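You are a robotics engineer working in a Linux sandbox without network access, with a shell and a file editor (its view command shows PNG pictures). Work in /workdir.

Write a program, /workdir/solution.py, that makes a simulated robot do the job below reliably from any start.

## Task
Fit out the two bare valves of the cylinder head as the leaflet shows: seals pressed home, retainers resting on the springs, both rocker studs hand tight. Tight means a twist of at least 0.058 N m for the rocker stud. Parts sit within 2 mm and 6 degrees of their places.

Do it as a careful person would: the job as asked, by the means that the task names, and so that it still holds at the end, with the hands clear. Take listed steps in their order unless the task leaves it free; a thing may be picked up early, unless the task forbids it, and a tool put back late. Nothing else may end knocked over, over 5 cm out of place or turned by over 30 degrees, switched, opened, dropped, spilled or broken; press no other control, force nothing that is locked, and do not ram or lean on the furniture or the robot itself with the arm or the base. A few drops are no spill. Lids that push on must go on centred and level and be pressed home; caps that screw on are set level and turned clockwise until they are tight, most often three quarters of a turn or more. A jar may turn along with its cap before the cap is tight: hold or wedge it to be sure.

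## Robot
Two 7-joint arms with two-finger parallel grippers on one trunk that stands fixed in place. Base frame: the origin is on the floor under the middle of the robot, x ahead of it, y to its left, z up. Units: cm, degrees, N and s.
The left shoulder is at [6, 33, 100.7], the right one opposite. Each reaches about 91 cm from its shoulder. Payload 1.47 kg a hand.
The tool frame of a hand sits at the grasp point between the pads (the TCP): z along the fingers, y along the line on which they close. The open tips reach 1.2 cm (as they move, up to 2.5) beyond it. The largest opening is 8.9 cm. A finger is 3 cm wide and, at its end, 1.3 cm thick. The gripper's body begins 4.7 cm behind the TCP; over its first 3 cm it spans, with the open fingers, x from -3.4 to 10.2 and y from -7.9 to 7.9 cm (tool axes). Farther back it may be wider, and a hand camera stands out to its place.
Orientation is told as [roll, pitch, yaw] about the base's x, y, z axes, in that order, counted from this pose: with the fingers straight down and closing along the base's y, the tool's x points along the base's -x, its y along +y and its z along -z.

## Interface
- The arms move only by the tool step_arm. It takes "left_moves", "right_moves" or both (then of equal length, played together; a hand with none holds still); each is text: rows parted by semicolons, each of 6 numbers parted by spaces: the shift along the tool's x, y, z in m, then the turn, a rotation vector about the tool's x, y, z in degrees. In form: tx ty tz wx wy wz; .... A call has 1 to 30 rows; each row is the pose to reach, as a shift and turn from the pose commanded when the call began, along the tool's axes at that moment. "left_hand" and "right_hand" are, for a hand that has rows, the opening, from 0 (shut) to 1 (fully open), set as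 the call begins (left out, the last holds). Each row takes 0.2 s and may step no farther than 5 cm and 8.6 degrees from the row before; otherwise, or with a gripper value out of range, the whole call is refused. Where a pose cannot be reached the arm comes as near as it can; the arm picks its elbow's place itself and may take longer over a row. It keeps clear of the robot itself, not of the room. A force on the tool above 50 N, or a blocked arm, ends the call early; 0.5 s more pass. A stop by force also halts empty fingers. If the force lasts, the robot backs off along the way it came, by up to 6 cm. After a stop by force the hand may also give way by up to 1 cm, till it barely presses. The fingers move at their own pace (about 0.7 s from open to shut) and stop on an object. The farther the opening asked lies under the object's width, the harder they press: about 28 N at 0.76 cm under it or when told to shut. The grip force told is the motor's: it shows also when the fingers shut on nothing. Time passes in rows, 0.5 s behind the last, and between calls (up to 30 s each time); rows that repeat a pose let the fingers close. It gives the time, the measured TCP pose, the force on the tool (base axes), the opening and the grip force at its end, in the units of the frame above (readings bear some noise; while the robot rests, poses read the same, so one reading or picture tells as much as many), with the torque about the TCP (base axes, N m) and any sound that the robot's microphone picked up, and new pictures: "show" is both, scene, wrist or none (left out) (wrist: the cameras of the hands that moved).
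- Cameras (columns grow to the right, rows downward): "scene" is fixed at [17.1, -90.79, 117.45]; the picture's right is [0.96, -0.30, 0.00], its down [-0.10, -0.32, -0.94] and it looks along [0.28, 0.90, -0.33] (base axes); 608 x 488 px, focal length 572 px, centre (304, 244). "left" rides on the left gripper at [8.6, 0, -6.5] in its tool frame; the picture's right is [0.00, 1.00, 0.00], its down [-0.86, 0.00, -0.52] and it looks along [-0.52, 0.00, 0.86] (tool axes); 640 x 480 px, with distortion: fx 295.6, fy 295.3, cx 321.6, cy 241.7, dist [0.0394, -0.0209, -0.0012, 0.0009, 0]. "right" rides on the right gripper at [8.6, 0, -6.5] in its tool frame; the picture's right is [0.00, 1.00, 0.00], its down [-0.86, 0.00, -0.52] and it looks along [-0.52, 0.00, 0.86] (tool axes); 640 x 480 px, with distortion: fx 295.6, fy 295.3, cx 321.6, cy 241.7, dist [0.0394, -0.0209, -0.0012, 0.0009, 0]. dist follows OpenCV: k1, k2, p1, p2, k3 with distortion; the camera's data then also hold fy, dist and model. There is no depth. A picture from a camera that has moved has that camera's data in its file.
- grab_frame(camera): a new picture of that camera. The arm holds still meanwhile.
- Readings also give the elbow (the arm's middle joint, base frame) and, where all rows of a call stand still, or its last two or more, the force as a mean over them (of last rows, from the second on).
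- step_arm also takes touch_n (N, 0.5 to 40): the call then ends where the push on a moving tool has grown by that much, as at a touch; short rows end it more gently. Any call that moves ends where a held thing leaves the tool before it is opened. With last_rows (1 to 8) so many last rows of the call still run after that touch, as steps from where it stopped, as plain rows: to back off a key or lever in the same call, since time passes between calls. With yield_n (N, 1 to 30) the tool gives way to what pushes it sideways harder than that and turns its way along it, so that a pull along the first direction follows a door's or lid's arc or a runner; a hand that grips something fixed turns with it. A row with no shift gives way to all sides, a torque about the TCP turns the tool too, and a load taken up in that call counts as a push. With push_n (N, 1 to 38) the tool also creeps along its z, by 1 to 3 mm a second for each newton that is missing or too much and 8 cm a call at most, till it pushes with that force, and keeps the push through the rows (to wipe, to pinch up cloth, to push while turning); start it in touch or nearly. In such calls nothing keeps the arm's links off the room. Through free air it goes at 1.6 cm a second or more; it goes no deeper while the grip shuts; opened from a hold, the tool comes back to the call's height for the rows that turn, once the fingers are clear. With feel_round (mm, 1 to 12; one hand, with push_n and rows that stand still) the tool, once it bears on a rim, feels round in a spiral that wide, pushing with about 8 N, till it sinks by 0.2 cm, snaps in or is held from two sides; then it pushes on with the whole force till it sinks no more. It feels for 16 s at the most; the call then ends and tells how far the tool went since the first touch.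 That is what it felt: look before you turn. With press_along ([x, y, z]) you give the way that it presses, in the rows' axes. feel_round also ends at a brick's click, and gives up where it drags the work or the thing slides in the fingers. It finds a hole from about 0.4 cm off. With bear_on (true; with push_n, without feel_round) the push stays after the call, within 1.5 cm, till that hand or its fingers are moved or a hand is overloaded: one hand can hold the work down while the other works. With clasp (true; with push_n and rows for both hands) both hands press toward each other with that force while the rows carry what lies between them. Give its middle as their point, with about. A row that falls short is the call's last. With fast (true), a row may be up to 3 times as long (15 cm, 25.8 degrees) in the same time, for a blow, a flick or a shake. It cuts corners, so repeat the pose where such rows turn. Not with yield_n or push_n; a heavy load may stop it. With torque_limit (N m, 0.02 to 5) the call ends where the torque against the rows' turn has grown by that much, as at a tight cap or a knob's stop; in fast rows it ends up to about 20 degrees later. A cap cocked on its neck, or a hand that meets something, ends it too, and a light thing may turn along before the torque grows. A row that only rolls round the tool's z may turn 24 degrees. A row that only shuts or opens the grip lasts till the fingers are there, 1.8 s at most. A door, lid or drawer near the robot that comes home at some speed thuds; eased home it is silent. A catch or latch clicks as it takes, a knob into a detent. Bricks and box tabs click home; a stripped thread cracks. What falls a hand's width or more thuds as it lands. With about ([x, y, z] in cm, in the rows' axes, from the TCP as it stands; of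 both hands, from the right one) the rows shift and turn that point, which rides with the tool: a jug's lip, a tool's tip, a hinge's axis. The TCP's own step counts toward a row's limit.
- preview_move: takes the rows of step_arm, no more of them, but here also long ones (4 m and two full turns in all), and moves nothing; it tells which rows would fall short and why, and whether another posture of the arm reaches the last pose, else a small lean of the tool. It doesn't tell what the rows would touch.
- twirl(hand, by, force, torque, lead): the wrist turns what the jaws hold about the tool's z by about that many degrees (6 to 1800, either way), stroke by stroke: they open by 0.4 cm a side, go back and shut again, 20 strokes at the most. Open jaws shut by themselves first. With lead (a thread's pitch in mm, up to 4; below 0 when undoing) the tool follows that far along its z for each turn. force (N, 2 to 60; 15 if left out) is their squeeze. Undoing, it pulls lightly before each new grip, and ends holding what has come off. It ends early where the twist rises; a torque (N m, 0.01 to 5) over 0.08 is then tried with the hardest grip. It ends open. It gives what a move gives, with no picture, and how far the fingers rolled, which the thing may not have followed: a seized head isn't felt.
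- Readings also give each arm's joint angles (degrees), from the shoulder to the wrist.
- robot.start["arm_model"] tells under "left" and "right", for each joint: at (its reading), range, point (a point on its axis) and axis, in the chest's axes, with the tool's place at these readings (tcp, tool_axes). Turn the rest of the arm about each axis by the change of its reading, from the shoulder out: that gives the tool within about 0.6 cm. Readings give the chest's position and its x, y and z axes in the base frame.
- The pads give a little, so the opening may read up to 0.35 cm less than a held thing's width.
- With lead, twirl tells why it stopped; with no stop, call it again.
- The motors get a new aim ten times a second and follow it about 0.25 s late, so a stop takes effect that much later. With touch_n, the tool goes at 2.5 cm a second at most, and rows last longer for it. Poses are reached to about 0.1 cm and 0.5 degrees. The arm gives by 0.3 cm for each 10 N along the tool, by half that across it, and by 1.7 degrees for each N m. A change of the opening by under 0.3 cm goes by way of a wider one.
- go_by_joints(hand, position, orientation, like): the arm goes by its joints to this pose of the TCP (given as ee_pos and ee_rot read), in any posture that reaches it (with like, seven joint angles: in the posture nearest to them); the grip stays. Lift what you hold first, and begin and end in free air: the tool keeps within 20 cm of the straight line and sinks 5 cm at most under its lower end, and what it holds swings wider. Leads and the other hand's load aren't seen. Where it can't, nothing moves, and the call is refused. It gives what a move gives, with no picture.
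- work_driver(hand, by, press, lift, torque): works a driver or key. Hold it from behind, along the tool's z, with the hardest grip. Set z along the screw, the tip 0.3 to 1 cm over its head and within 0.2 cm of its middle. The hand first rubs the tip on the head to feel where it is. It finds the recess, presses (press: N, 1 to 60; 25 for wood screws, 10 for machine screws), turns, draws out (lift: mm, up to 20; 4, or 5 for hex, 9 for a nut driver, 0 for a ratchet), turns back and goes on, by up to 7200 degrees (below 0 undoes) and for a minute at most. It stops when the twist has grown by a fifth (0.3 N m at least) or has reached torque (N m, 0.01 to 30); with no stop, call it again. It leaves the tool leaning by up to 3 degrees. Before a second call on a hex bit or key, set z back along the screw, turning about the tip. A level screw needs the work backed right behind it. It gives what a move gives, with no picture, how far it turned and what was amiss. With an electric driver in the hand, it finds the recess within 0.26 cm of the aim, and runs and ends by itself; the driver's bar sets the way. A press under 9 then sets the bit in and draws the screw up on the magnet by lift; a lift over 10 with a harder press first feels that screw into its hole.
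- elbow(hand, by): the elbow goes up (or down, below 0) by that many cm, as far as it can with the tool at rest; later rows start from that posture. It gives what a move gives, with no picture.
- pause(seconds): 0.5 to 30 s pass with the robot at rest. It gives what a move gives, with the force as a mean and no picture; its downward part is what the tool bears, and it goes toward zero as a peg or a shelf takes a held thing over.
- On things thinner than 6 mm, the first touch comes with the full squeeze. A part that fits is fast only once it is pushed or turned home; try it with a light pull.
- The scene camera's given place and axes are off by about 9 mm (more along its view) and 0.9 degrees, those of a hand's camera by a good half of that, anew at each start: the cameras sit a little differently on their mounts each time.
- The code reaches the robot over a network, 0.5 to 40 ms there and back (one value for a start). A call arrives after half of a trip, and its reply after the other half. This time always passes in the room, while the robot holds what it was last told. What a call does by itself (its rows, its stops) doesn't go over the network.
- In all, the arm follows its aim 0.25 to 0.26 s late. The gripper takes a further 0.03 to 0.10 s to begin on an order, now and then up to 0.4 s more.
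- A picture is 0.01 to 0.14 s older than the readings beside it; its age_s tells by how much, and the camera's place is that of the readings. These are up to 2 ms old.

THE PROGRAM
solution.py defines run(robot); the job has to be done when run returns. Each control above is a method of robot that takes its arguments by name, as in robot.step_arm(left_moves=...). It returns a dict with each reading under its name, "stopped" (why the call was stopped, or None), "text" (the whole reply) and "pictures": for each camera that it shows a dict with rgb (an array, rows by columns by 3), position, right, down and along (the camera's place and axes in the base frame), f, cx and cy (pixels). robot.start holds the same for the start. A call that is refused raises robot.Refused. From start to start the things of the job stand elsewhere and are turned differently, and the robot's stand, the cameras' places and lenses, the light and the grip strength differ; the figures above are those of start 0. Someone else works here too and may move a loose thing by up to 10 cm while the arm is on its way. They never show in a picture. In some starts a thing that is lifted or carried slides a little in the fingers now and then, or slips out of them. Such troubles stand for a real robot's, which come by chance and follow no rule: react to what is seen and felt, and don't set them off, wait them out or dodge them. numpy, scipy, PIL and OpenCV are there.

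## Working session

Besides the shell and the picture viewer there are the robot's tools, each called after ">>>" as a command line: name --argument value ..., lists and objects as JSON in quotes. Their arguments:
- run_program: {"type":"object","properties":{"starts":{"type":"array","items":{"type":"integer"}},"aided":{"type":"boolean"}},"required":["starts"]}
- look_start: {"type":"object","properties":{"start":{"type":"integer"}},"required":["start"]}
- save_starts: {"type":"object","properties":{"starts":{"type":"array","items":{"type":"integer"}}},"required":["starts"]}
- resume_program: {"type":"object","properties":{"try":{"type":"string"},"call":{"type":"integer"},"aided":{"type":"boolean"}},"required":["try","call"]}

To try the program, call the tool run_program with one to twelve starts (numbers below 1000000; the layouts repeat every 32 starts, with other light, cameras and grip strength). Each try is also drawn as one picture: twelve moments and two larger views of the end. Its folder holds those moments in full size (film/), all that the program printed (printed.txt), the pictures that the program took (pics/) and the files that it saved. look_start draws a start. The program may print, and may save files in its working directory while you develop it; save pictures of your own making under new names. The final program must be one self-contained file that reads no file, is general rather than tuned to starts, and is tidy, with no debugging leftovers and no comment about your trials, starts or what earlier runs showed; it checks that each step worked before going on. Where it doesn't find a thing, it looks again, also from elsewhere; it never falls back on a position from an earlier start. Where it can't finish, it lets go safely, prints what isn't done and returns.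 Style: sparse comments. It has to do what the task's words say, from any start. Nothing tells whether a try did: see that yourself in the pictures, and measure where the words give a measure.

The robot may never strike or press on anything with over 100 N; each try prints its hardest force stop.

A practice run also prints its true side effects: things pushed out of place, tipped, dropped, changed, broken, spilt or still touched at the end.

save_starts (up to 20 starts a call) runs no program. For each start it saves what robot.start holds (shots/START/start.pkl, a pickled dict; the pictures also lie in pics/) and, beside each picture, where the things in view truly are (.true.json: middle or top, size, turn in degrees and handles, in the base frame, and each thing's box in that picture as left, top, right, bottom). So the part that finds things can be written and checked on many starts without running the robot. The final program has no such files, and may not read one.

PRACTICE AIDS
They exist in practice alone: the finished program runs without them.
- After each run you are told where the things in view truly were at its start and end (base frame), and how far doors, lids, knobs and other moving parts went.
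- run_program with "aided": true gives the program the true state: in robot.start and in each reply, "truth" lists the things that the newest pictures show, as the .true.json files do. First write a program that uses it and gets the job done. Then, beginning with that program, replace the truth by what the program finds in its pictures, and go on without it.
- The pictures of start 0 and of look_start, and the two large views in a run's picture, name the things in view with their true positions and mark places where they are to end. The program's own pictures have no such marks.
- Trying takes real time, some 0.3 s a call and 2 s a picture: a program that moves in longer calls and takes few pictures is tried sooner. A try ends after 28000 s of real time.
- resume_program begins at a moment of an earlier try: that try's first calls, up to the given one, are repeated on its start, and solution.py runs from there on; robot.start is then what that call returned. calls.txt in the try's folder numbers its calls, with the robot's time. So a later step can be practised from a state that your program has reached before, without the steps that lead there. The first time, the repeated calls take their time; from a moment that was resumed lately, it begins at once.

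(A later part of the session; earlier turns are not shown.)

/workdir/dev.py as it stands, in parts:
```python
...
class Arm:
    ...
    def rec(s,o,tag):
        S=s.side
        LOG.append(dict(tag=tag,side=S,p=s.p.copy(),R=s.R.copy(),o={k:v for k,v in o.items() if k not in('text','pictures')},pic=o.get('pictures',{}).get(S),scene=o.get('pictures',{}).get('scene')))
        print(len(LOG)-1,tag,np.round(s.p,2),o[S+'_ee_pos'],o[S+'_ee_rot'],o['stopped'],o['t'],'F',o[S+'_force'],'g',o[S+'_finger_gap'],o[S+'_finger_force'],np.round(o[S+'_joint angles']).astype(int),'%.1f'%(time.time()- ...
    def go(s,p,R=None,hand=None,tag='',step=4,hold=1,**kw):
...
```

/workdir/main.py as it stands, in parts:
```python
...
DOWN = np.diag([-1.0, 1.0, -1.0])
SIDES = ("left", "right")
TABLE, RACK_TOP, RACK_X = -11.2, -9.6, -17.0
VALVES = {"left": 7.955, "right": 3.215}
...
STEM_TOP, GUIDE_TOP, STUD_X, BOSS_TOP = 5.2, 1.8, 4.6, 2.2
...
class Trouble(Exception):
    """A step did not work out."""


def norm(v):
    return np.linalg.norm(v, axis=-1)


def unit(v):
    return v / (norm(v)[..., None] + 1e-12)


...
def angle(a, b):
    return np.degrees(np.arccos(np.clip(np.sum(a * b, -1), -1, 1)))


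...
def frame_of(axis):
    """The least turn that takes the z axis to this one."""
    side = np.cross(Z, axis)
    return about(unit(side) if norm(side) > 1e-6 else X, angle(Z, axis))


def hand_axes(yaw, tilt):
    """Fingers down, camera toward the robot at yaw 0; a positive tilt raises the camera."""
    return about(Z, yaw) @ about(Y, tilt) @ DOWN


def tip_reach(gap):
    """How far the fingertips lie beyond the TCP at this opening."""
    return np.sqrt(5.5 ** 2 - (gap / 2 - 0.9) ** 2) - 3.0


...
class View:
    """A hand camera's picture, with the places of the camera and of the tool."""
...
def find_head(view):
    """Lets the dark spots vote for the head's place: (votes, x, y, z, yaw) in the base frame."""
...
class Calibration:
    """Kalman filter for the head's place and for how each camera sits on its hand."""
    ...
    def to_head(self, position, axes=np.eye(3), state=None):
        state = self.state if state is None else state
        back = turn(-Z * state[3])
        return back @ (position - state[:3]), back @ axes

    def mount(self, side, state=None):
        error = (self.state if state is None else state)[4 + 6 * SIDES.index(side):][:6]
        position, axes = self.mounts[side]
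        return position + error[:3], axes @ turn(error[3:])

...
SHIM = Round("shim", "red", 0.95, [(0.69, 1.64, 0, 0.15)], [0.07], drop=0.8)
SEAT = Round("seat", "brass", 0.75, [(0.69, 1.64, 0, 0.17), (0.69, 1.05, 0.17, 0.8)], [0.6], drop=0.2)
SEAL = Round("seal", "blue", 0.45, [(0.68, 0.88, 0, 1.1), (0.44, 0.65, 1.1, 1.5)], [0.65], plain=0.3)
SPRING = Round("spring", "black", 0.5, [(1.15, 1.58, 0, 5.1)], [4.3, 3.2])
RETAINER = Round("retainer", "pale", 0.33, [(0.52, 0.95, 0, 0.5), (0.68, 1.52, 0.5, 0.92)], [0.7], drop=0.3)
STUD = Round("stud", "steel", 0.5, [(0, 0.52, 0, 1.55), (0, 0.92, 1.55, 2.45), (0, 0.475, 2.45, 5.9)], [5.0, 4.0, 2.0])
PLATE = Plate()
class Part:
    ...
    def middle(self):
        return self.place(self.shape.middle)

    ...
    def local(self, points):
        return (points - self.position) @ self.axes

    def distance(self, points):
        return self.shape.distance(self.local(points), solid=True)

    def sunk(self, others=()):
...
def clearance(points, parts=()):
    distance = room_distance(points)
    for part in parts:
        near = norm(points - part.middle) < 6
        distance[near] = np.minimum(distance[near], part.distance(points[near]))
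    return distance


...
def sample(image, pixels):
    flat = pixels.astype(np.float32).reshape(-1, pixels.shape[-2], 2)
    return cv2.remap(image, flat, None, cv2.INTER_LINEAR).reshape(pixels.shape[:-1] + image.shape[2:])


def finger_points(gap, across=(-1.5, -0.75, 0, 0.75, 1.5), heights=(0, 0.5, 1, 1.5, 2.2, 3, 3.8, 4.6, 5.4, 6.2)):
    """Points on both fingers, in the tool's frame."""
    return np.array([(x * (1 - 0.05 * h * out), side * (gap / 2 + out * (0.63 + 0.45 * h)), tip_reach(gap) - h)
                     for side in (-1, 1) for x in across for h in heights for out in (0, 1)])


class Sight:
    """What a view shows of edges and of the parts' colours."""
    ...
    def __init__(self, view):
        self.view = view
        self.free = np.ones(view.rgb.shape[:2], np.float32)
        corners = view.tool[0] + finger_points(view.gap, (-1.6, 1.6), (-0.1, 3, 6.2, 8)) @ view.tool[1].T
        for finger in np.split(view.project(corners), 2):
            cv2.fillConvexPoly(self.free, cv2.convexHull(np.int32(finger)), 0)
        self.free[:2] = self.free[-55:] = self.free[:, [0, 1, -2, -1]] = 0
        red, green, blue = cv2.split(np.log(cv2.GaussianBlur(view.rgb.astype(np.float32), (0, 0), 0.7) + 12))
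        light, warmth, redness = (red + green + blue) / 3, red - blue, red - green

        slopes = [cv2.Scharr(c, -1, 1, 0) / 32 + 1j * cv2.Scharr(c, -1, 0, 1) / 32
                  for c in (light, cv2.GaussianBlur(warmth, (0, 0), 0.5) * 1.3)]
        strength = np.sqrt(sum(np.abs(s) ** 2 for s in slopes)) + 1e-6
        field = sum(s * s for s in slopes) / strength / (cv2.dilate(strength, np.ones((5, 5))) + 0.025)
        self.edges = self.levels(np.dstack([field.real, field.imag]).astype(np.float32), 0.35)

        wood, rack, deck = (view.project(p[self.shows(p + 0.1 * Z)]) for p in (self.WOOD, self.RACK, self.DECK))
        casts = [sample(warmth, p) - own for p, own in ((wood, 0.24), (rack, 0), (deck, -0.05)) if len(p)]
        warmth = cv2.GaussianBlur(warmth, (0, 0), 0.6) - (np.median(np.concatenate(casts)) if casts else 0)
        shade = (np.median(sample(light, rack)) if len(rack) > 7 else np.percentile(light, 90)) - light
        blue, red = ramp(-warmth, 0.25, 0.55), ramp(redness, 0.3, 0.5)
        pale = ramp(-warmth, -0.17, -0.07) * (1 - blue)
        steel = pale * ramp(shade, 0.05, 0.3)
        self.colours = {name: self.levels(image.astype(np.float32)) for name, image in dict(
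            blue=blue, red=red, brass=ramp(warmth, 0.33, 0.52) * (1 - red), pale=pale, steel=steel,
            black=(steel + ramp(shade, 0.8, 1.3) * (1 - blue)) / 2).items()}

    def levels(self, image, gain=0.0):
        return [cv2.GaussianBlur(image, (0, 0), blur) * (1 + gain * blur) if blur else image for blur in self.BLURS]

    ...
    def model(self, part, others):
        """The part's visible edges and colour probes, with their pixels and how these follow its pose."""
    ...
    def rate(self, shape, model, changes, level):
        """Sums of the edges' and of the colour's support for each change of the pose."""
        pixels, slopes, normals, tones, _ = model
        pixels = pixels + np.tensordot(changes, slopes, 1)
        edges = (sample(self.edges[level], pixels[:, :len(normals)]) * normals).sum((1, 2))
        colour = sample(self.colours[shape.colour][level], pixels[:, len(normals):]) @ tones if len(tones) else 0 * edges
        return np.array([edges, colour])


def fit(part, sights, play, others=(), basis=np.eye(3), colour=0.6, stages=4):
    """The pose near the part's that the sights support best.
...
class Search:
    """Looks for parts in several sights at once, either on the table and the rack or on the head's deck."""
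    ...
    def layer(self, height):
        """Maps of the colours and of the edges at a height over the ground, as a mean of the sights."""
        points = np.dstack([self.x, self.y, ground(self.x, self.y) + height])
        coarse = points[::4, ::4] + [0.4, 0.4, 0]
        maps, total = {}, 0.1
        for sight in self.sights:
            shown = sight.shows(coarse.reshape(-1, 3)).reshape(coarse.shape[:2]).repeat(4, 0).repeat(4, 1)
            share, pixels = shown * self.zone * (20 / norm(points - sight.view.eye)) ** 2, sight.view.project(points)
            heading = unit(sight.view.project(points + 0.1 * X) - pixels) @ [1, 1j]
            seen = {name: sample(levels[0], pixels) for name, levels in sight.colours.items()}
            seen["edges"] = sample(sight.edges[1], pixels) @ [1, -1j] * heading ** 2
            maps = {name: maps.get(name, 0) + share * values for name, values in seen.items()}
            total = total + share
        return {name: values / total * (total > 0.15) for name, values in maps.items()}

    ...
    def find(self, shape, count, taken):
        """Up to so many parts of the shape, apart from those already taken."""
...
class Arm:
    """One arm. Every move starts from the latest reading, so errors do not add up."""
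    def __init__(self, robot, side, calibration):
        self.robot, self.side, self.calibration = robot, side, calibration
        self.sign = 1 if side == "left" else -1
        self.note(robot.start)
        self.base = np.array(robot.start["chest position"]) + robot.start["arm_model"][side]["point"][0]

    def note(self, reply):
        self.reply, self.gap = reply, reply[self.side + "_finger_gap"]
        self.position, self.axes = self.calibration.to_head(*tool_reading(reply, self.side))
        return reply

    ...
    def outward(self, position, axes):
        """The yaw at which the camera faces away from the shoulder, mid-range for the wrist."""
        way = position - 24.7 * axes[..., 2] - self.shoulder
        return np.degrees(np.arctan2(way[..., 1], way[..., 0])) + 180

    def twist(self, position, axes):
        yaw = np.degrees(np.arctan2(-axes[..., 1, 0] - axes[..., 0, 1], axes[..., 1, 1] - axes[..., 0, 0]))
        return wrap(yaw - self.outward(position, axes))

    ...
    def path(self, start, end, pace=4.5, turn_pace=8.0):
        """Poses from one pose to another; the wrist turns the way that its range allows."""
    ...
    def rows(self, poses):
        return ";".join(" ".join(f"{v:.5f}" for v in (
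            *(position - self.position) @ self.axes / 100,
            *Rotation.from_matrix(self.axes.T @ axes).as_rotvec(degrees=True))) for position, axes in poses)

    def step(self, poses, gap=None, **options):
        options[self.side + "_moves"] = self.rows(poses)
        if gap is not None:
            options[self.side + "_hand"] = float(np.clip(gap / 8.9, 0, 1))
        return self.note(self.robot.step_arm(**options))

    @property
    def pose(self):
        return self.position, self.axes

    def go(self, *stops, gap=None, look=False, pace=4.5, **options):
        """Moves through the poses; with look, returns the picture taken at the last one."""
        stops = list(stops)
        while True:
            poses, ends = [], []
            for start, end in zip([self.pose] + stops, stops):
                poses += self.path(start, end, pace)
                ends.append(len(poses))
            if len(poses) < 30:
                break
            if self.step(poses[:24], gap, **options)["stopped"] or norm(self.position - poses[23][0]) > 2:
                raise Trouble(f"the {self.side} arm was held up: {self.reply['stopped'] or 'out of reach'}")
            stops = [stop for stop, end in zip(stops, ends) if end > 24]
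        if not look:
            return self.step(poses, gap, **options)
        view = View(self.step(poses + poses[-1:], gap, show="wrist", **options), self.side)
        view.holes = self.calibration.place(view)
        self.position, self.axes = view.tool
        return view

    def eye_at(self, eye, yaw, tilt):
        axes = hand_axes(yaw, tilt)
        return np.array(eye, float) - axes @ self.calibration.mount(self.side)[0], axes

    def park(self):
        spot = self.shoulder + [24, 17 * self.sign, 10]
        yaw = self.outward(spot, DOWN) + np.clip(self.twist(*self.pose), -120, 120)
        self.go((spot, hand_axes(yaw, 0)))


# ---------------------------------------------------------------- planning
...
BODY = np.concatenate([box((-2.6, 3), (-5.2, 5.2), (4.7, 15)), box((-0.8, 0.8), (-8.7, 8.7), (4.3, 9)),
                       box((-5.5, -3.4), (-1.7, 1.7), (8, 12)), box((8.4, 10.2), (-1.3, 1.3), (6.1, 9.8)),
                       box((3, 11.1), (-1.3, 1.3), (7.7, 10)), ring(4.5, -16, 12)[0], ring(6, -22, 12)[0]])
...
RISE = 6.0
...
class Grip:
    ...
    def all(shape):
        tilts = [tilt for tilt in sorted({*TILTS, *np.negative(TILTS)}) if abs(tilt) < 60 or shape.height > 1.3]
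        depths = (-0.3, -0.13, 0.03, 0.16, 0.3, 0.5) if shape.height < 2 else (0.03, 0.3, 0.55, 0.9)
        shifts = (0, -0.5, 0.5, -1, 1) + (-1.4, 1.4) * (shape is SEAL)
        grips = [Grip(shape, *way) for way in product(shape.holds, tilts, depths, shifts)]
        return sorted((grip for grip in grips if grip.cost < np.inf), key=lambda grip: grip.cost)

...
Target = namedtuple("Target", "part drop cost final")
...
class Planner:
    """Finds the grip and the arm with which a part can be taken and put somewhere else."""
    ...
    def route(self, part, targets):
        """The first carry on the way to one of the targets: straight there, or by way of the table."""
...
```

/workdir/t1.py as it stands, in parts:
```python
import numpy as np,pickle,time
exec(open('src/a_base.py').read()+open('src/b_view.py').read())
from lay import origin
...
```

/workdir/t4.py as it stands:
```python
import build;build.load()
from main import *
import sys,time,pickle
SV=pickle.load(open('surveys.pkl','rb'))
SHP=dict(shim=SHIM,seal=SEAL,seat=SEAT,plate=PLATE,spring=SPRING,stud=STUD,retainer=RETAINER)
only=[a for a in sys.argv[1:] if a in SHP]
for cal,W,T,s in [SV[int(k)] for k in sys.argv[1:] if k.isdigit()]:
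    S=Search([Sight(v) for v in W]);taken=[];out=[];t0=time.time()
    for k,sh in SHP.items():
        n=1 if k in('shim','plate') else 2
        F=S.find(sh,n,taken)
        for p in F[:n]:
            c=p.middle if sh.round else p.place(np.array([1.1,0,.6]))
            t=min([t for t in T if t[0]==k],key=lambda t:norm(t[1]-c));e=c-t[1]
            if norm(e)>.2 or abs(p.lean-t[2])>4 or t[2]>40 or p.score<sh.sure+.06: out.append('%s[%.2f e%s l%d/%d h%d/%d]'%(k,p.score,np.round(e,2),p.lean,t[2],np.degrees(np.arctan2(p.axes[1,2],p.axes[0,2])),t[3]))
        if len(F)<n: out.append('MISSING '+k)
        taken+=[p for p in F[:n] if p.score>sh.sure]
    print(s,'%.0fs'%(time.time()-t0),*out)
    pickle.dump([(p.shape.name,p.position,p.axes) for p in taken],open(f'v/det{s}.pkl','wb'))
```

```bash
cd /workdir && python3 - <<'E'
import re
s=open('src/d_see.py').read()
s=s.replace("self.colours = {name: self.levels(image.astype(np.float32)) for name, image in dict(","self.colours = {name: self.levels(np.uint8(255 * image)) for name, image in dict(")
s=s.replace("return [cv2.GaussianBlur(image, (0, 0), blur) * (1 + gain * blur) if blur else image for blur in self.BLURS]",
 "return [cv2.addWeighted(cv2.GaussianBlur(image, (0, 0), blur), 1 + gain * blur, image, 0, 0) if blur else image\n                for blur in self.BLURS]")
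s=s.replace("pixels[:, len(normals):]) @ tones if len(tones)","pixels[:, len(normals):]) @ tones / 255 if len(tones)")
s=s.replace("seen = {name: sample(levels[0], pixels) for name","seen = {name: sample(levels[0], pixels) / 255 for name")
open('src/d_see.py','w').write(s)

s=open('src/e_arm.py').read()
a=s.index("    def step(self")
s=s[:a]+'''    def step(self, poses, gap=None, **options):
        options[self.side + "_moves"] = self.rows(poses)
        if gap is not None:
            options[self.side + "_hand"] = float(np.clip(gap / 8.9, 0, 1))
        try:
            reply = self.note(self.robot.step_arm(**options))
        except self.robot.Refused as refusal:
            raise Trouble(f"a move was refused: {refusal}") from None
        if self.held and self.gap < self.width - 0.6 or "left the tool" in (reply["stopped"] or ""):
            name, self.held = self.held.shape.name if self.held else "part", None
            raise Lost(f"the {name} slipped from the fingers")
        return reply

    @property
    def pose(self):
        return self.position, self.axes

    @property
    def load(self):
        """The held part where it is now."""
        return self.held.moved(*self.pose)

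    def go(self, *stops, gap=None, look=False, pace=4.5, **options):
        """Moves through the poses, or until a touch; with look, returns the picture taken at the last one."""
        stops = list(stops)
        while stops:
            poses, ends = [], []
            for start, end in zip([self.pose] + stops, stops):
                poses += self.path(start, end, pace)
                ends.append(len(poses))
            count = len(poses) if len(poses) < 30 else 24
            stops = [stop for stop, end in zip(stops, ends) if end > count]
            shown = look and not stops
            reply = self.step(poses[:count] + poses[-1:] * shown, gap, **options, **{"show": "wrist"} if shown else {})
            if reply["stopped"] and "touch_n" in options:
                return None
            position, axes = poses[count - 1]
            if reply["stopped"] or norm(self.position - position) > 1.3 or np.trace(axes.T @ self.axes) < 2.99:
                raise Trouble(f"the {self.side} arm was held up: {reply['stopped'] or 'out of reach'}")
        if look:
            view = View(reply, self.side)
            view.holes = self.calibration.place(view)
            self.position, self.axes = view.tool
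            return view

    def shift(self, way, **options):
        return self.go((self.position + way, self.axes), **options)

    def reaches(self, stops):
        """Asks the robot whether the arm can go through these poses."""
        poses = [pose for start, end in zip([self.pose] + stops, stops) for pose in self.path(start, end, 25, 50)]
        try:
            return "fall short" not in self.robot.preview_move(**{self.side + "_moves": self.rows(poses)})["text"]
        except self.robot.Refused:
            return True

    def over(self, start, end, parts, held=None):
        """The stops on a way from pose to pose that keeps the hand, and what it holds, clear of everything."""
        points = np.r_[finger_points(self.gap), BODY, held.place(held.shape.faces) if held else BODY[:1]]

        def room(positions, axes):
            world = positions[:, None] + points @ axes.swapaxes(1, 2)
            return np.minimum(clearance(world, parts), world[..., 2] - TABLE - 6).min(1)

        low, high = sorted((start[0][2], end[0][2]))
        for level in np.r_[np.arange(low, high, 2), high + np.arange(0, 16, 2)]:
            a, b = [(np.r_[position[:2], max(position[2], level)], axes) for position, axes in (start, end)]
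            positions, axes = map(np.array, zip(a, *self.path(a, b, 1.5, 6)))
            free = room(positions, axes)
            needs = [free[k] + 0.1 * norm(positions - positions[k]) - 0.1 for k in (0, -1)]
            if min(free[0], free[-1]) > 0.8 and (free > np.minimum(np.minimum(*needs), 2.5)).all():
                break
        return [a] * bool(level > start[0][2]) + [b] + [end] * bool(level > end[0][2])

    def eye_at(self, eye, yaw, tilt):
        axes = hand_axes(yaw, tilt)
        return np.array(eye, float) - axes @ self.calibration.mount(self.side)[0], axes

    def parked(self):
        spot = self.shoulder + [24, 17 * self.sign, 10]
        return spot, hand_axes(self.outward(spot, DOWN) + np.clip(self.twist(*self.pose), -120, 120), 0)


'''
s=s.replace('''        self.sign = 1 if side == "left" else -1
''','''        self.sign = 1 if side == "left" else -1
        self.held, self.width = None, 0.0
''')
open('src/e_arm.py','w').write(s)

s=open('src/a_base.py').read()
s=s.replace('''    """A step did not work out."""
''','''    """A step did not work out."""


class Lost(Trouble):
    """A part is not where it was thought to be."""
''')
open('src/a_base.py','w').write(s)

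s=open('src/c_shape.py').read()
s=s.replace('''    def distance(self, points):
        return self.shape.distance(self.local(points), solid=True)
''','''    def moved(self, position, axes):
        """Takes it from the frame of this pose into the head's."""
        return Part(self.shape, position + axes @ self.position, axes @ self.axes)

    def within(self, position, axes):
        """Takes it from the head's frame into that of this pose."""
        return Part(self.shape, (self.position - position) @ axes, axes.T @ self.axes)

    def distance(self, points):
        return self.shape.distance(self.local(points), solid=True)
''')
open('src/c_shape.py','w').write(s)
E
cat > src/g_job.py <<'E'
# ---------------------------------------------------------------- the job

LEFT, RIGHT = VALVES.values()
THREAD, LEAD = 1.1, 0.18
# The parts in their places, in the leaflet's order; the studs as they stand before they are screwed in.
GOALS = [Part(shape, place) for shape, *place in [
    (SHIM, 0, LEFT, 0), (PLATE, STUD_X, (LEFT + RIGHT) / 2, BOSS_TOP),
    (SEAT, 0, LEFT, 0.15), (SEAT, 0, RIGHT, 0), (STUD, STUD_X, LEFT, 2.15), (STUD, STUD_X, RIGHT, 2.15),
    (SEAL, 0, LEFT, 1.13), (SEAL, 0, RIGHT, 1.13), (SPRING, 0, LEFT, 0.32), (SPRING, 0, RIGHT, 0.17),
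    (RETAINER, 0, LEFT, 4.92), (RETAINER, 0, RIGHT, 4.77)]]
# For each shape: the height at which it first meets something on its way down, and how far
# above its place it may stop and still be past every rim.
ENTRY = {SHIM: (STEM_TOP, 1.2), PLATE: (BOSS_TOP + 0.4, 0.9), SEAT: (STEM_TOP, 0.45), STUD: (2.5, 0.12),
         SEAL: (STEM_TOP, 0.3), SPRING: (STEM_TOP, 0.3), RETAINER: (5.4, 0.12)}


def label(goal):
    side = "left" if goal.position[1] > LEFT - 1 else "right"
    return goal.shape.name if goal.shape in (SHIM, PLATE) else f"{side} {goal.shape.name}"


def hand_pose(held, axes, goal):
    """The hand's pose, near these axes, that brings the held part to the goal."""
    if held.shape.round:
        frame = frame_of(axes @ held.axes[:, 2])
        axes = frame @ frame_of(goal.axes[:, 2] @ frame) @ frame.T @ axes
    else:
        axes = goal.axes @ held.axes.T
    return goal.position - axes @ held.position, axes


class Job:
    def __init__(self, robot):
        self.robot, self.loose, self.fitted, self.barred, self.surveys = robot, [], [], set(), 0
        self.views = [View(robot.start, side) for side in SIDES]
        self.calibration = Calibration(np.zeros(4), self.views)
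        self.arms = [Arm(robot, side, self.calibration) for side in SIDES]
        self.active = None
        self.todo = [label(goal) for goal in GOALS] + ["tightening the left stud", "tightening the right stud"]

    def others(self, part=None):
        return [other for other in self.loose + self.fitted if other is not part]

    # ------------------------------------------------------------ looking

    def locate(self):
        """Finds the head in the first pictures, or else from high above the bench."""
        for tilt in (None, 35, 50, 20):
            if tilt:
                for arm in self.arms:
                    arm.go(arm.eye_at((38, 20 * arm.sign, 122), -20 * arm.sign, tilt))
                self.views = [View(arm.step([arm.pose], show="wrist"), arm.side) for arm in self.arms]
            found = sorted(((find_head(view), view) for view in self.views), key=lambda pair: -pair[0][0])
            if found[0][0][0] > 4:
                calibration = Calibration(found[0][0][1:], self.views)
                holes = [calibration.place(view) for _, view in found]
                log('head', np.round(found[0][0], 1), holes)  #DEV
                if max(holes) > 4:
                    break
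        else:
            raise Trouble("the cylinder head was not found")
        self.calibration = calibration
        for arm in self.arms:
            arm.calibration = calibration
            arm.note(arm.reply)
        self.active = self.arms[0]

    def travel(self, arm, pose, **options):
        """Takes the arm to the pose, with the other one out of its way."""
        if self.active is not arm:
            self.park()
        self.active = arm
        arm.note(arm.reply)
        return arm.go(*arm.over(arm.pose, pose, self.others(), arm.held), **options)

    def park(self):
        if self.active:
            self.travel(self.active, self.active.parked())
        self.active = None

    def survey(self):
        """Looks over the bench with both hands and finds the loose parts; each survey looks from new places."""
        offset = np.array([(0, 0, 0), (-3, 4, -2), (2, -5, 1), (-2, -2, 3)][self.surveys % 4])
        self.surveys += 1
        views = []
        for arm in sorted(self.arms, key=lambda arm: (arm is self.active) == (self.surveys == 1)):
            s = arm.sign
            poses = [arm.eye_at(offset + (x, y * s, z), yaw * s, tilt) for x, y, z, yaw, tilt in [
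                (-20, -6, 15, 90, 12), (-20, 15, 15, 90, 12), (-6, 9, 21, 130, 35), (-6, 5, 21, 230, 35),
                (-23, 12, 15, -90, 12), (-23, 33, 15, -90, 12)]]
            for pose in poses[::-1] if arm.twist(*arm.pose) * s > 0 else poses:
                try:
                    views.append(self.travel(arm, pose, gap=8.9, look=True))
                except Trouble as trouble:
                    print(trouble)
        for view in views:
            self.calibration.place(view, learn=False)
        sights = [Sight(view) for view in views]
        self.loose = []
        searches = [Search(sights)]
        for shape in (SHIM, SEAL, SEAT, PLATE, SPRING, STUD, RETAINER):
            self.loose += searches[0].find(shape, self.missing(shape), self.others())
        log('survey', [v.holes for v in views], np.round(self.calibration.state[:3], 2), ' '.join('%s%.2f' % (p.shape.name[-4:], p.score) for p in self.loose))  #DEV

    def missing(self, shape):
        return sum(goal.shape is shape for goal in GOALS) - sum(part.shape is shape for part in self.others())

    def sharpen(self, part, view):
        """The loose part as a close view shows it."""
        sight, others, shape = Sight(view), self.others(part), part.shape
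        if not sight.model(part, others):
            return part
        upright = part.lean < 3 or part.lean > 177
        tilt = 5 if shape.height < 1 else 0.7 if upright else 3
        turn_play = 3 if shape is PLATE or 45 < part.lean < 135 else 0
        seen = max((fit(part, [sight], (play, play, 0.04, tilt, tilt, turn_play), others) for play in (0.15, 0.4)),
                   key=lambda part: part.score)
        record('pick', view, part, others, seen)  #DEV
        if seen.score < 0.7 * shape.sure:
            raise Lost(f"the {shape.name} is not where it was")
        return seen

    def look_at_load(self, arm, pose):
        """Moves to the pose and sees how the part sits in the fingers."""
        view = arm.go(pose, look=True)
        sight, load = Sight(view), arm.load
        near = fit(load, [sight], (0.2, 0.08, 0.12, 1.5, 3, 1.0), self.others(), arm.axes)
        record('held', view, load, self.others(), near)  #DEV
        arm.held = near.within(*arm.pose)
        return near

    def inspect(self, arm, goal):
        """The part that was just put in its place, as it is seen from above."""
        view = arm.go((np.r_[arm.position[:2], max(arm.position[2] + 5, 11)], arm.axes), look=True)
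        sight, others = Sight(view), self.others()
        play = (0.15, 0.15, 0.02, 0.5, 0.5, 2) if goal.shape is PLATE else (0.04, 0.04, 0.2, 2, 2, 0)
        seen = fit(goal, [sight], play, others)
        record('placed', view, goal, others, seen)  #DEV
        return seen

    # ------------------------------------------------------------ handling

    def plan(self, goal):
        """The next carry that brings a part nearer to the goal."""
        shape = goal.shape
        targets = [Target(goal, shape.drop, 0, True)]
        parts = sorted((part for part in self.loose if part.shape is shape),
                       key=lambda part: (norm(part.position[:2] - goal.position[:2]) > 1, part.lean > 35))
        if not parts:
            raise Lost(f"no {shape.name} is in sight")
        for part in parts:
            for _ in range(4):
                carry = Planner(self.arms, self.others(part), self.active, self.barred).route(part, targets)
                if not carry:
                    break
                if self.in_reach(carry, part):
                    return part, carry
                self.barred.add((carry.grip, carry.arm))
        raise Trouble(f"there is no way to take the {shape.name}")

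    def in_reach(self, carry, part):
        arm, grip = carry.arm, carry.grip
        arm.note(arm.reply)
        pick, place = grip.pose(carry.part, carry.pick.spin), grip.pose(carry.target.part, carry.place.spin)
        before, after, above = [(pose[0] + way[-1], pose[1]) for pose, way in (
            (pick, carry.pick.empty), (pick, carry.pick.laden), (place, carry.place.laden))]
        held = carry.part.within(*pick)
        stops = arm.over(arm.pose, before, self.others()) + [pick, after] + arm.over(after, above, self.others(part), held)
        ok = arm.reaches(stops + [place])  #DEV
        log('plan', describe(carry), ok)  #DEV
        return ok  #DEV
        return arm.reaches(stops + [place])

    def pick(self, part, carry):
        arm, grip, access = carry.arm, carry.grip, carry.pick
        position, axes = grip.pose(carry.part, access.spin)
        view = self.travel(arm, (position + access.empty[-1], axes), gap=access.gap, look=True)
        seen = self.sharpen(part, view)
        self.loose[self.loose.index(part)] = seen
        taken = carry.part.within(part.position, part.axes).moved(seen.position, seen.axes)
        position, axes = hand_pose(carry.part.within(position, axes), axes, taken)
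        way = [(position + offset, axes) for offset in access.empty[:0:-1]]
        near = position + 1.2 * unit(access.empty[1]) * min(1, norm(access.empty[1]) / 1.2)
        arm.go(*way, (near, axes), touch_n=3)
        if not arm.reply["stopped"]:
            arm.go((position, axes), touch_n=3)
        log('pick off', np.round(arm.position - position, 2), bool(arm.reply['stopped']))  #DEV
        if norm(arm.position - position) > 0.5:
            arm.go(*way[::-1])
            raise Lost(f"the fingers met something on their way to the {part.shape.name}")
        arm.step([arm.pose], gap=0)
        log('grip %.2f/%.2f' % (arm.gap, grip.width), arm.reply[arm.side + '_finger_force'], arm.reply[arm.side + '_force'])  #DEV
        if not -0.45 < arm.gap - grip.width < 0.5:
            arm.step([arm.pose], gap=access.gap)
            arm.go(*way[::-1])
            raise Lost(f"the fingers missed the {part.shape.name}")
        arm.held, arm.width = taken.within(*arm.pose), arm.gap
        arm.held.position[1] -= arm.held.middle[1]
        self.loose.remove(seen)
        arm.go(*[(position + offset, axes) for offset in access.laden[1:]], pace=2)

    def release(self, arm, gap):
        part, arm.held = arm.load, None
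        arm.step([arm.pose], gap=gap)
        return part

    def put_down(self, arm, rest, axes, gap):
        """Lowers the held part onto the table."""
        position, axes = hand_pose(arm.held, axes, rest)
        self.travel(arm, (position + 3 * Z, axes))
        arm.go((position - 0.5 * Z, axes), touch_n=2)
        part = self.release(arm, gap)
        self.loose.append(Part(rest.shape, np.r_[part.position[:2], rest.position[2]], rest.axes))
        arm.shift(RISE * Z)

    def insert(self, arm, goal, axes):
        """Lines the held part up with its place by sight, then lowers it by touch."""
        entry, slack = ENTRY[goal.shape]
        hover = Part(goal.shape, np.r_[goal.position[:2], entry + 0.7])
        position, axes = hand_pose(arm.held, axes, hover)
        self.travel(arm, (position + 2.5 * Z, axes))
        for _ in range(3):
            for _ in range(3):
                load = self.look_at_load(arm, hand_pose(arm.held, axes, hover))
                if norm(load.position[:2] - goal.position[:2]) < 0.13 and load.lean < 2.5:
                    break
            if norm(load.position[:2] - goal.position[:2]) > 0.04:
                arm.go(hand_pose(arm.held, axes, hover))
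                arm.position, arm.axes = hand_pose(arm.held, axes, hover)
            if self.lower(arm, goal, slack):
                return
            arm.shift((hover.position - arm.load.position) * Z)
        raise Trouble(f"the {label(goal)} does not go in")

    def lower(self, arm, goal, slack):
        def height():
            log('  low', np.round(arm.load.position - goal.position, 2), (arm.reply['stopped'] or '')[-90:-45], 'snap' in arm.reply['text'], arm.reply[arm.side + '_force'], arm.reply['t'])  #DEV
            return arm.load.position[2] - goal.position[2]

        def press(force):
            arm.shift((arm.load.position - goal.position + 0.6) * -Z, touch_n=force, pace=1.5)
            return height()

        left = press(3)
        if goal.shape is SEAL:
            return press(16) < slack
        for _ in range(3):
            if left < slack:
                return True
            arm.step([arm.pose] * 2, push_n=6, feel_round=3, press_along=list(-Z @ arm.axes))
            before, left = left, height()
            if before - left < 0.15:
                break
        return left < slack + 0.2

    def carry_out(self, part, carry):
        """Does one carry; tells whether it brought the part to its place."""
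        arm, goal = carry.arm, carry.target.part
        self.pick(part, carry)
        axes = carry.grip.pose(goal, carry.place.spin)[1]
        if not carry.target.final:
            self.put_down(arm, goal, axes, carry.place.gap)
            return False
        self.insert(arm, goal, axes)
        self.release(arm, carry.place.gap)
        seen = self.inspect(arm, goal)
        self.fitted.append(Part(goal.shape, goal.position))
        return True

    def fit_in(self, goal):
        for _ in range(8):
            try:
                if self.carry_out(*self.plan(goal)):
                    self.todo.remove(label(goal))
                    return
            except Lost as trouble:
                print(trouble)
                self.survey()
        raise Trouble(f"the {label(goal)} could not be fitted")

    def run(self):
        self.locate()
        self.survey()
        for goal in GOALS:
            self.fit_in(goal)
        self.park()


def run(robot):
    job = Job(robot)
    try:
        job.run()
    except Trouble as trouble:
        print(trouble)
    if job.todo:
        print("not done:", ", ".join(job.todo))
E
cat > build.py <<'E'
import glob,sys
def source(upto='z',dev=True):
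    s=''.join(open(f).read() for f in sorted(glob.glob('/workdir/src/*.py')) if f.split('/')[-1][0]<=upto).rstrip()+'\n'
    if not dev: s=''.join(l for l in s.splitlines(True) if '#DEV' not in l)
    return s
def load(upto='z'):
    open('/workdir/main.py','w').write(source(upto)+'\ndef log(*a): print(*a)\ndef record(*a): pass\n')
    import main
    return main
if __name__=='__main__':
    if sys.argv[1:2]==['final']: open('/workdir/solution.py','w').write(source(dev=False))
    else:
        extra=''.join(open(f).read() for f in sys.argv[1:])
        open('/workdir/solution.py','w').write("import os\nos.environ['OMP_NUM_THREADS']=os.environ['OPENBLAS_NUM_THREADS']='1'\n"+source()+open('/workdir/devtail.py').read()+extra)
E
cat > devtail.py <<'E'

import pickle,time,traceback
cv2.setNumThreads(1)
class Logged:
    def __init__(s,robot):
        s._r=robot;s.start=robot.start;s.Refused=robot.Refused;s.n=0;s.last=robot.start;s.f=open('log.pkl','wb');s.truth={}
    def __getattr__(s,name):
        f=getattr(s._r,name)
        def call(**kw):
            s.n+=1
            o=f(**kw)
            if 't' in o: s.last=o
            pickle.dump((s.n,name,kw,{k:v for k,v in o.items() if k!='pictures'}),s.f);s.f.flush()
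            return o
        return call
DEV={}
def log(*a):
    r=DEV['robot']
    with open('dev.txt','a') as f: print('%3d %4.0f'%(r.n,r.last['t']),*a,file=f)
_print=print
def print(*a,**k):
    _print(*a,**k)
    if not k: log('!!',*a)
def flat(p): return p.shape.name,p.position,p.axes
def truth_near(p):
    T=DEV['robot'].last.get('truth') or [];cal=DEV['job'].calibration
    c=p.middle if p.shape.round else p.place(np.array([1.1,0,.6]))
    T=[t for t in T if t['name'].endswith(p.shape.name)]
    if not T: return None
    t=min(T,key=lambda t:norm(cal.to_head(np.array(t['centre']))[0]-c))
    o=DEV.get('origin',cal.state[:3])
    return np.array(t['centre'])-o,t['tilt'],t['yaw'],c
def record(tag,view,prior,others,seen):
    t=truth_near(seen)
    log(tag,seen.shape.name,'h%d s%.2f'%(view.holes,seen.score),'d',np.round(seen.middle-prior.middle,2),'at',np.round(seen.position,2),'l%.1f'%seen.lean,*(['ERR',np.round(t[3]-t[0],2),'l%d'%t[1]] if t else []))
    with open('fits.pkl','ab') as f: pickle.dump((DEV['robot'].n,tag,view.__dict__,flat(prior),[flat(o) for o in others],flat(seen),t),f)
def describe(c):
    g=c.grip;tip=g.position+g.axes[:,2]*tip_reach(g.width)
    a=g.pose(c.part,c.pick.spin);b=g.pose(c.target.part,c.place.spin)
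    return '== %s %s %s b%d e%.1f/%.1f c%.1f(%.1f,%.1f,%.1f) t%d gap%.1f way%d %s'%(c.part.shape.name,np.round(c.part.middle,1),c.arm.side,g.tilt,tip[2],tip[0],c.cost,g.cost,c.pick.cost,c.place.cost,angle(a[1][:,2],-Z),c.pick.gap-g.width,len(c.pick.empty),'' if c.target.final else 'REST %s'%np.round(c.target.part.middle))
_run=run;_init=Job.__init__
def init(self,robot): _init(self,robot);DEV['job']=self
Job.__init__=init
def run(robot):
    DEV['robot']=r=Logged(robot);t0=time.time()
    for t in robot.start.get('truth') or []:
        if 'shim' in t['name'] and robot.start['t']==0: DEV['origin']=np.array([t['centre'][0]+17,t['centre'][1]-26,84.2])
    try: _run(r)
    except Exception: print(traceback.format_exc())
    log('end real %.0f cpu %.0f'%(time.time()-t0,time.process_time()))
E
export OMP_NUM_THREADS=1 OPENBLAS_NUM_THREADS=1; python3 build.py && python3 t4.py 0 3 && python3 -c "import solution"
```

```text
0 23s plate[0.94 e[ 0.01  0.   -0.21] l0/0 h157/-95] stud[0.64 e[ 0.14 -0.01  0.05] l96/96 h178/89]
12 12s stud[0.70 e[-0.19 -0.06  0.05] l95/96 h-1/89]
```

>>> run_program --starts '[1,2,7]' --aided true

```text
start 1: the program ran to its end; ended at 519 s after 190 calls; force stops 0; side effects: none; picture: runs/014_start1/film.png
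truly, at the start (base frame, cm): brass spring seat middle [33.5, 27.2, 76.0], turned 90.0 degrees; black valve spring middle [24.8, -6.5, 75.5], turned -36.0 degrees; silver spring retainer middle [33.5, 1.1, 75.8], turned 90.0 degrees; brass spring seat middle [33.5, 22.6, 76.0], turned 90.0 degrees; black valve spring middle [40.6, 33.7, 75.5], turned 78.0 degrees; silver spring retainer middle [33.6, -9.9, 75.1], turned 99.0 degrees; red spring shim middle [33.5, 32.0, 75.7], turned 90.0 degrees; black guide plate middle [34.3, -17.2, 76.4], turned -90.0 degrees; blue stem seal middle [39.0, -1.9, 73.7], turned 42.0 degrees; rocker stud middle [37.4, 17.6, 75.9], turned -65.0 degrees; blue stem seal middle [26.8, -13.8, 73.7], turned -54.0 degrees; rocker stud middle [39.2, -17.3, 75.9], turned 2.0 degrees; white mailer right inner wall middle [37.5, 61.6, 73.1], turned to -0.0 degrees (shut 90.0, open 0.0); white mailer right wall top middle [37.5, 65.0, 73.1], turned to -0.0 degrees (shut 90.0, open 0.0)
truly, at the end (base frame, cm): brass spring seat middle [50.6, 14.0, 84.7], turned 79.0 degrees; black valve spring middle [24.3, -2.8, 74.6], turned -94.0 degrees; silver spring retainer middle [33.5, 1.1, 75.8], turned 90.0 degrees; brass spring seat middle [50.5, 9.3, 84.6], turned 12.0 degrees; black valve spring middle [50.6, 14.0, 87.1], turned -62.0 degrees; silver spring retainer middle [33.6, -9.9, 75.1], turned 99.0 degrees; black guide plate middle [56.1, 11.6, 87.0], turned -90.0 degrees; blue stem seal middle [50.5, 14.0, 86.0], turned -137.0 degrees; rocker stud middle [55.1, 14.0, 89.3], turned -106.0 degrees; blue stem seal middle [50.5, 9.2, 86.0], turned 8.0 degrees; rocker stud middle [55.1, 9.2, 89.3], turned -54.0 degrees
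truly, parts that move: white mailer right inner wall turns from 90 (shut) to 0 (open) degrees: -0 at the start, -0 to -0 on the way, -0 at the end; white mailer right wall top turns from 90 (shut) to 0 (open) degrees: -0 at the start, -0 to -0 on the way, -0 at the end; white mailer right front ear turns from 90 (shut) to 0 (open) degrees: -0 at the start, -0 to -0 on the way, -0 at the end; white mailer right outer wall turns from 90 (shut) to 0 (open) degrees: -0 at the start, -0 to -0 on the way, -0 at the end
the spring slipped from the fingers
there is no way to take the spring
not done: right spring, left retainer, right retainer, tightening the left stud, tightening the right stud

start 2: the program ran to its end; ended at 626 s after 253 calls; force stops 0; side effects: none; picture: runs/014_start2/film.png
truly, at the start (base frame, cm): brass spring seat middle [43.5, 17.2, 76.0], turned 90.0 degrees; black valve spring middle [49.0, -1.8, 75.5], turned 161.0 degrees; silver spring retainer middle [43.5, -8.9, 75.8], turned 90.0 degrees; brass spring seat middle [43.5, 9.4, 75.3], turned 95.0 degrees; black valve spring middle [34.1, -17.7, 75.5], turned -18.0 degrees; silver spring retainer middle [43.5, -13.5, 75.8], turned 90.0 degrees; red spring shim middle [43.5, 22.0, 75.7], turned 90.0 degrees; black guide plate middle [44.7, -25.9, 76.4], turned -87.0 degrees; blue stem seal middle [38.1, 1.8, 73.7], turned -135.0 degrees; rocker stud middle [48.0, 6.2, 75.9], turned 91.0 degrees; blue stem seal middle [50.4, 11.4, 73.7], turned -55.0 degrees; rocker stud middle [50.7, -9.9, 75.9], turned 136.0 degrees; white mailer right inner wall middle [47.5, 51.6, 73.1], turned to -0.0 degrees (shut 90.0, open 0.0); valve gear leaflet middle [89.5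, -3.0, 98.3], turned -90.0 degrees
truly, at the end (base frame, cm): brass spring seat middle [60.5, 3.9, 84.7], turned -180.0 degrees; black valve spring middle [49.0, -1.8, 75.5], turned 161.0 degrees; silver spring retainer middle [43.5, -8.9, 75.8], turned 90.0 degrees; brass spring seat middle [60.5, -0.8, 84.6], turned 135.0 degrees; black valve spring middle [60.6, 3.9, 87.1], turned 73.0 degrees; silver spring retainer middle [43.5, -13.5, 75.8], turned 90.0 degrees; black guide plate middle [66.2, 1.5, 87.0], turned -90.0 degrees; blue stem seal middle [60.5, 4.0, 86.0], turned -165.0 degrees; rocker stud middle [65.1, 4.0, 89.3], turned 21.0 degrees; blue stem seal middle [60.5, -0.8, 86.0], turned -56.0 degrees; rocker stud middle [65.1, -0.8, 89.3], turned 67.0 degrees; white mailer right inner wall middle [47.5, 51.6, 73.1], turned to -0.0 degrees (shut 90.0, open 0.0); white mailer right wall top middle [47.5, 55.0, 73.1], turned to -0.0 degrees (shut 90.0, open 0.0); green stem seal box middle [62.5, 47.5, 73.9], turned -95.0 degrees; white mailer right front ear middle [39.3, 59.7, 73.1], turned to -0.0 degrees (shut 90.0, open 0.0); white mailer right outer wall middle [47.5, 58.5, 73.1], turned to -0.0 degrees (shut 90.0, open 0.0)
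truly, parts that move: white mailer right inner wall turns from 90 (shut) to 0 (open) degrees: -0 at the start, -0 to -0 on the way, -0 at the end; white mailer right front ear turns from 90 (shut) to 0 (open) degrees: -0 at the start, -0 to -0 on the way, -0 at the end; white mailer right wall top turns from 90 (shut) to 0 (open) degrees: -0 at the start, -0 to -0 on the way, -0 at the end; white mailer right outer wall turns from 90 (shut) to 0 (open) degrees: -0 at the start, -0 to -0 on the way, -0 at the end
the spring is not where it was
the spring is not where it was
the spring is not where it was
the spring is not where it was
the spring is not where it was
the spring is not where it was
the left arm was held up: out of reach
the spring is not where it was
the left arm was held up: out of reach
the spring is not where it was
the right spring could not be fitted
not done: right spring, left retainer, right retainer, tightening the left stud, tightening the right stud

start 7: the program ran to its end; ended at 241 s after 125 calls; force stops 0; side effects: head seal is still touched; picture: runs/014_start7/film.png
truly, at the start (base frame, cm): brass spring seat middle [38.5, 27.2, 76.0], turned 90.0 degrees; black valve spring middle [31.6, 38.0, 75.5], turned 153.0 degrees; silver spring retainer middle [38.5, 1.1, 75.8], turned 90.0 degrees; brass spring seat middle [38.5, 22.6, 76.0], turned 90.0 degrees; black valve spring middle [44.1, 10.4, 75.5], turned 72.0 degrees; silver spring retainer middle [38.5, -3.5, 75.8], turned 90.0 degrees; red spring shim middle [38.5, 32.0, 75.7], turned 90.0 degrees; black guide plate middle [39.3, -17.2, 76.4], turned -90.0 degrees; blue stem seal middle [35.8, 16.1, 75.3], turned 125.0 degrees; rocker stud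 middle [35.4, -25.6, 75.9], turned 90.0 degrees; blue stem seal middle [32.2, 12.2, 73.7], turned -81.0 degrees; rocker stud middle [33.4, -5.2, 75.9], turned -78.0 degrees; green stem seal box middle [57.5, 57.5, 73.9], turned -95.0 degrees; white mailer right inner wall middle [42.5, 61.6, 73.1], turned to -0.0 degrees (shut 90.0, open 0.0); white mailer right wall top middle [42.5, 65.0, 73.1], turned to -0.0 degrees (shut 90.0, open 0.0); white mailer right outer wall middle [42.5, 68.5, 73.1], turned to -0.0 degrees (shut 90.0, open 0.0)
truly, at the end (base frame, cm): brass spring seat middle [55.5, 9.2, 84.6], turned 121.0 degrees; black valve spring middle [31.6, 38.0, 75.5], turned 153.0 degrees; silver spring retainer middle [38.5, 1.1, 75.8], turned 90.0 degrees; brass spring seat middle [55.5, 14.0, 84.7], turned 179.0 degrees; black valve spring middle [44.1, 10.4, 75.5], turned 72.0 degrees; silver spring retainer middle [38.5, -3.5, 75.8], turned 90.0 degrees; red spring shim middle [55.5, 14.0, 84.3], turned 179.0 degrees; black guide plate middle [61.3, 11.6, 87.0], turned -89.0 degrees; blue stem seal middle [35.8, 16.1, 75.3], turned 125.0 degrees; rocker stud middle [60.1, 9.2, 89.3], turned 158.0 degrees; blue stem seal middle [55.5, 13.9, 90.8], turned -137.0 degrees; rocker stud middle [59.2, 18.0, 85.0], turned 40.0 degrees; valve gear leaflet middle [82.6, 5.7, 98.3], turned -90.0 degrees; black cover nut middle [52.5, -53.4, 82.7], turned -90.0 degrees; black cover nut middle [50.8, -62.3, 82.7], turned -90.0 degrees; gold pump cover middle [52.5, -57.9, 81.4], turned -90.0 degrees
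truly, parts that move: white mailer right inner wall turns from 90 (shut) to 0 (open) degrees: -0 at the start, -0 to -0 on the way, -0 at the end; white mailer right wall top turns from 90 (shut) to 0 (open) degrees: -0 at the start, -0 to -0 on the way, -0 at the end; white mailer right outer wall turns from 90 (shut) to 0 (open) degrees: -0 at the start, -0 to -0 on the way, -0 at the end; white mailer right front ear turns from 90 (shut) to 0 (open) degrees: -0 at the start, -0 to -0 on the way, -0 at the end
the left seal does not go in
not done: left seal, right seal, left spring, right spring, left retainer, right retainer, tightening the left stud, tightening the right stud
```

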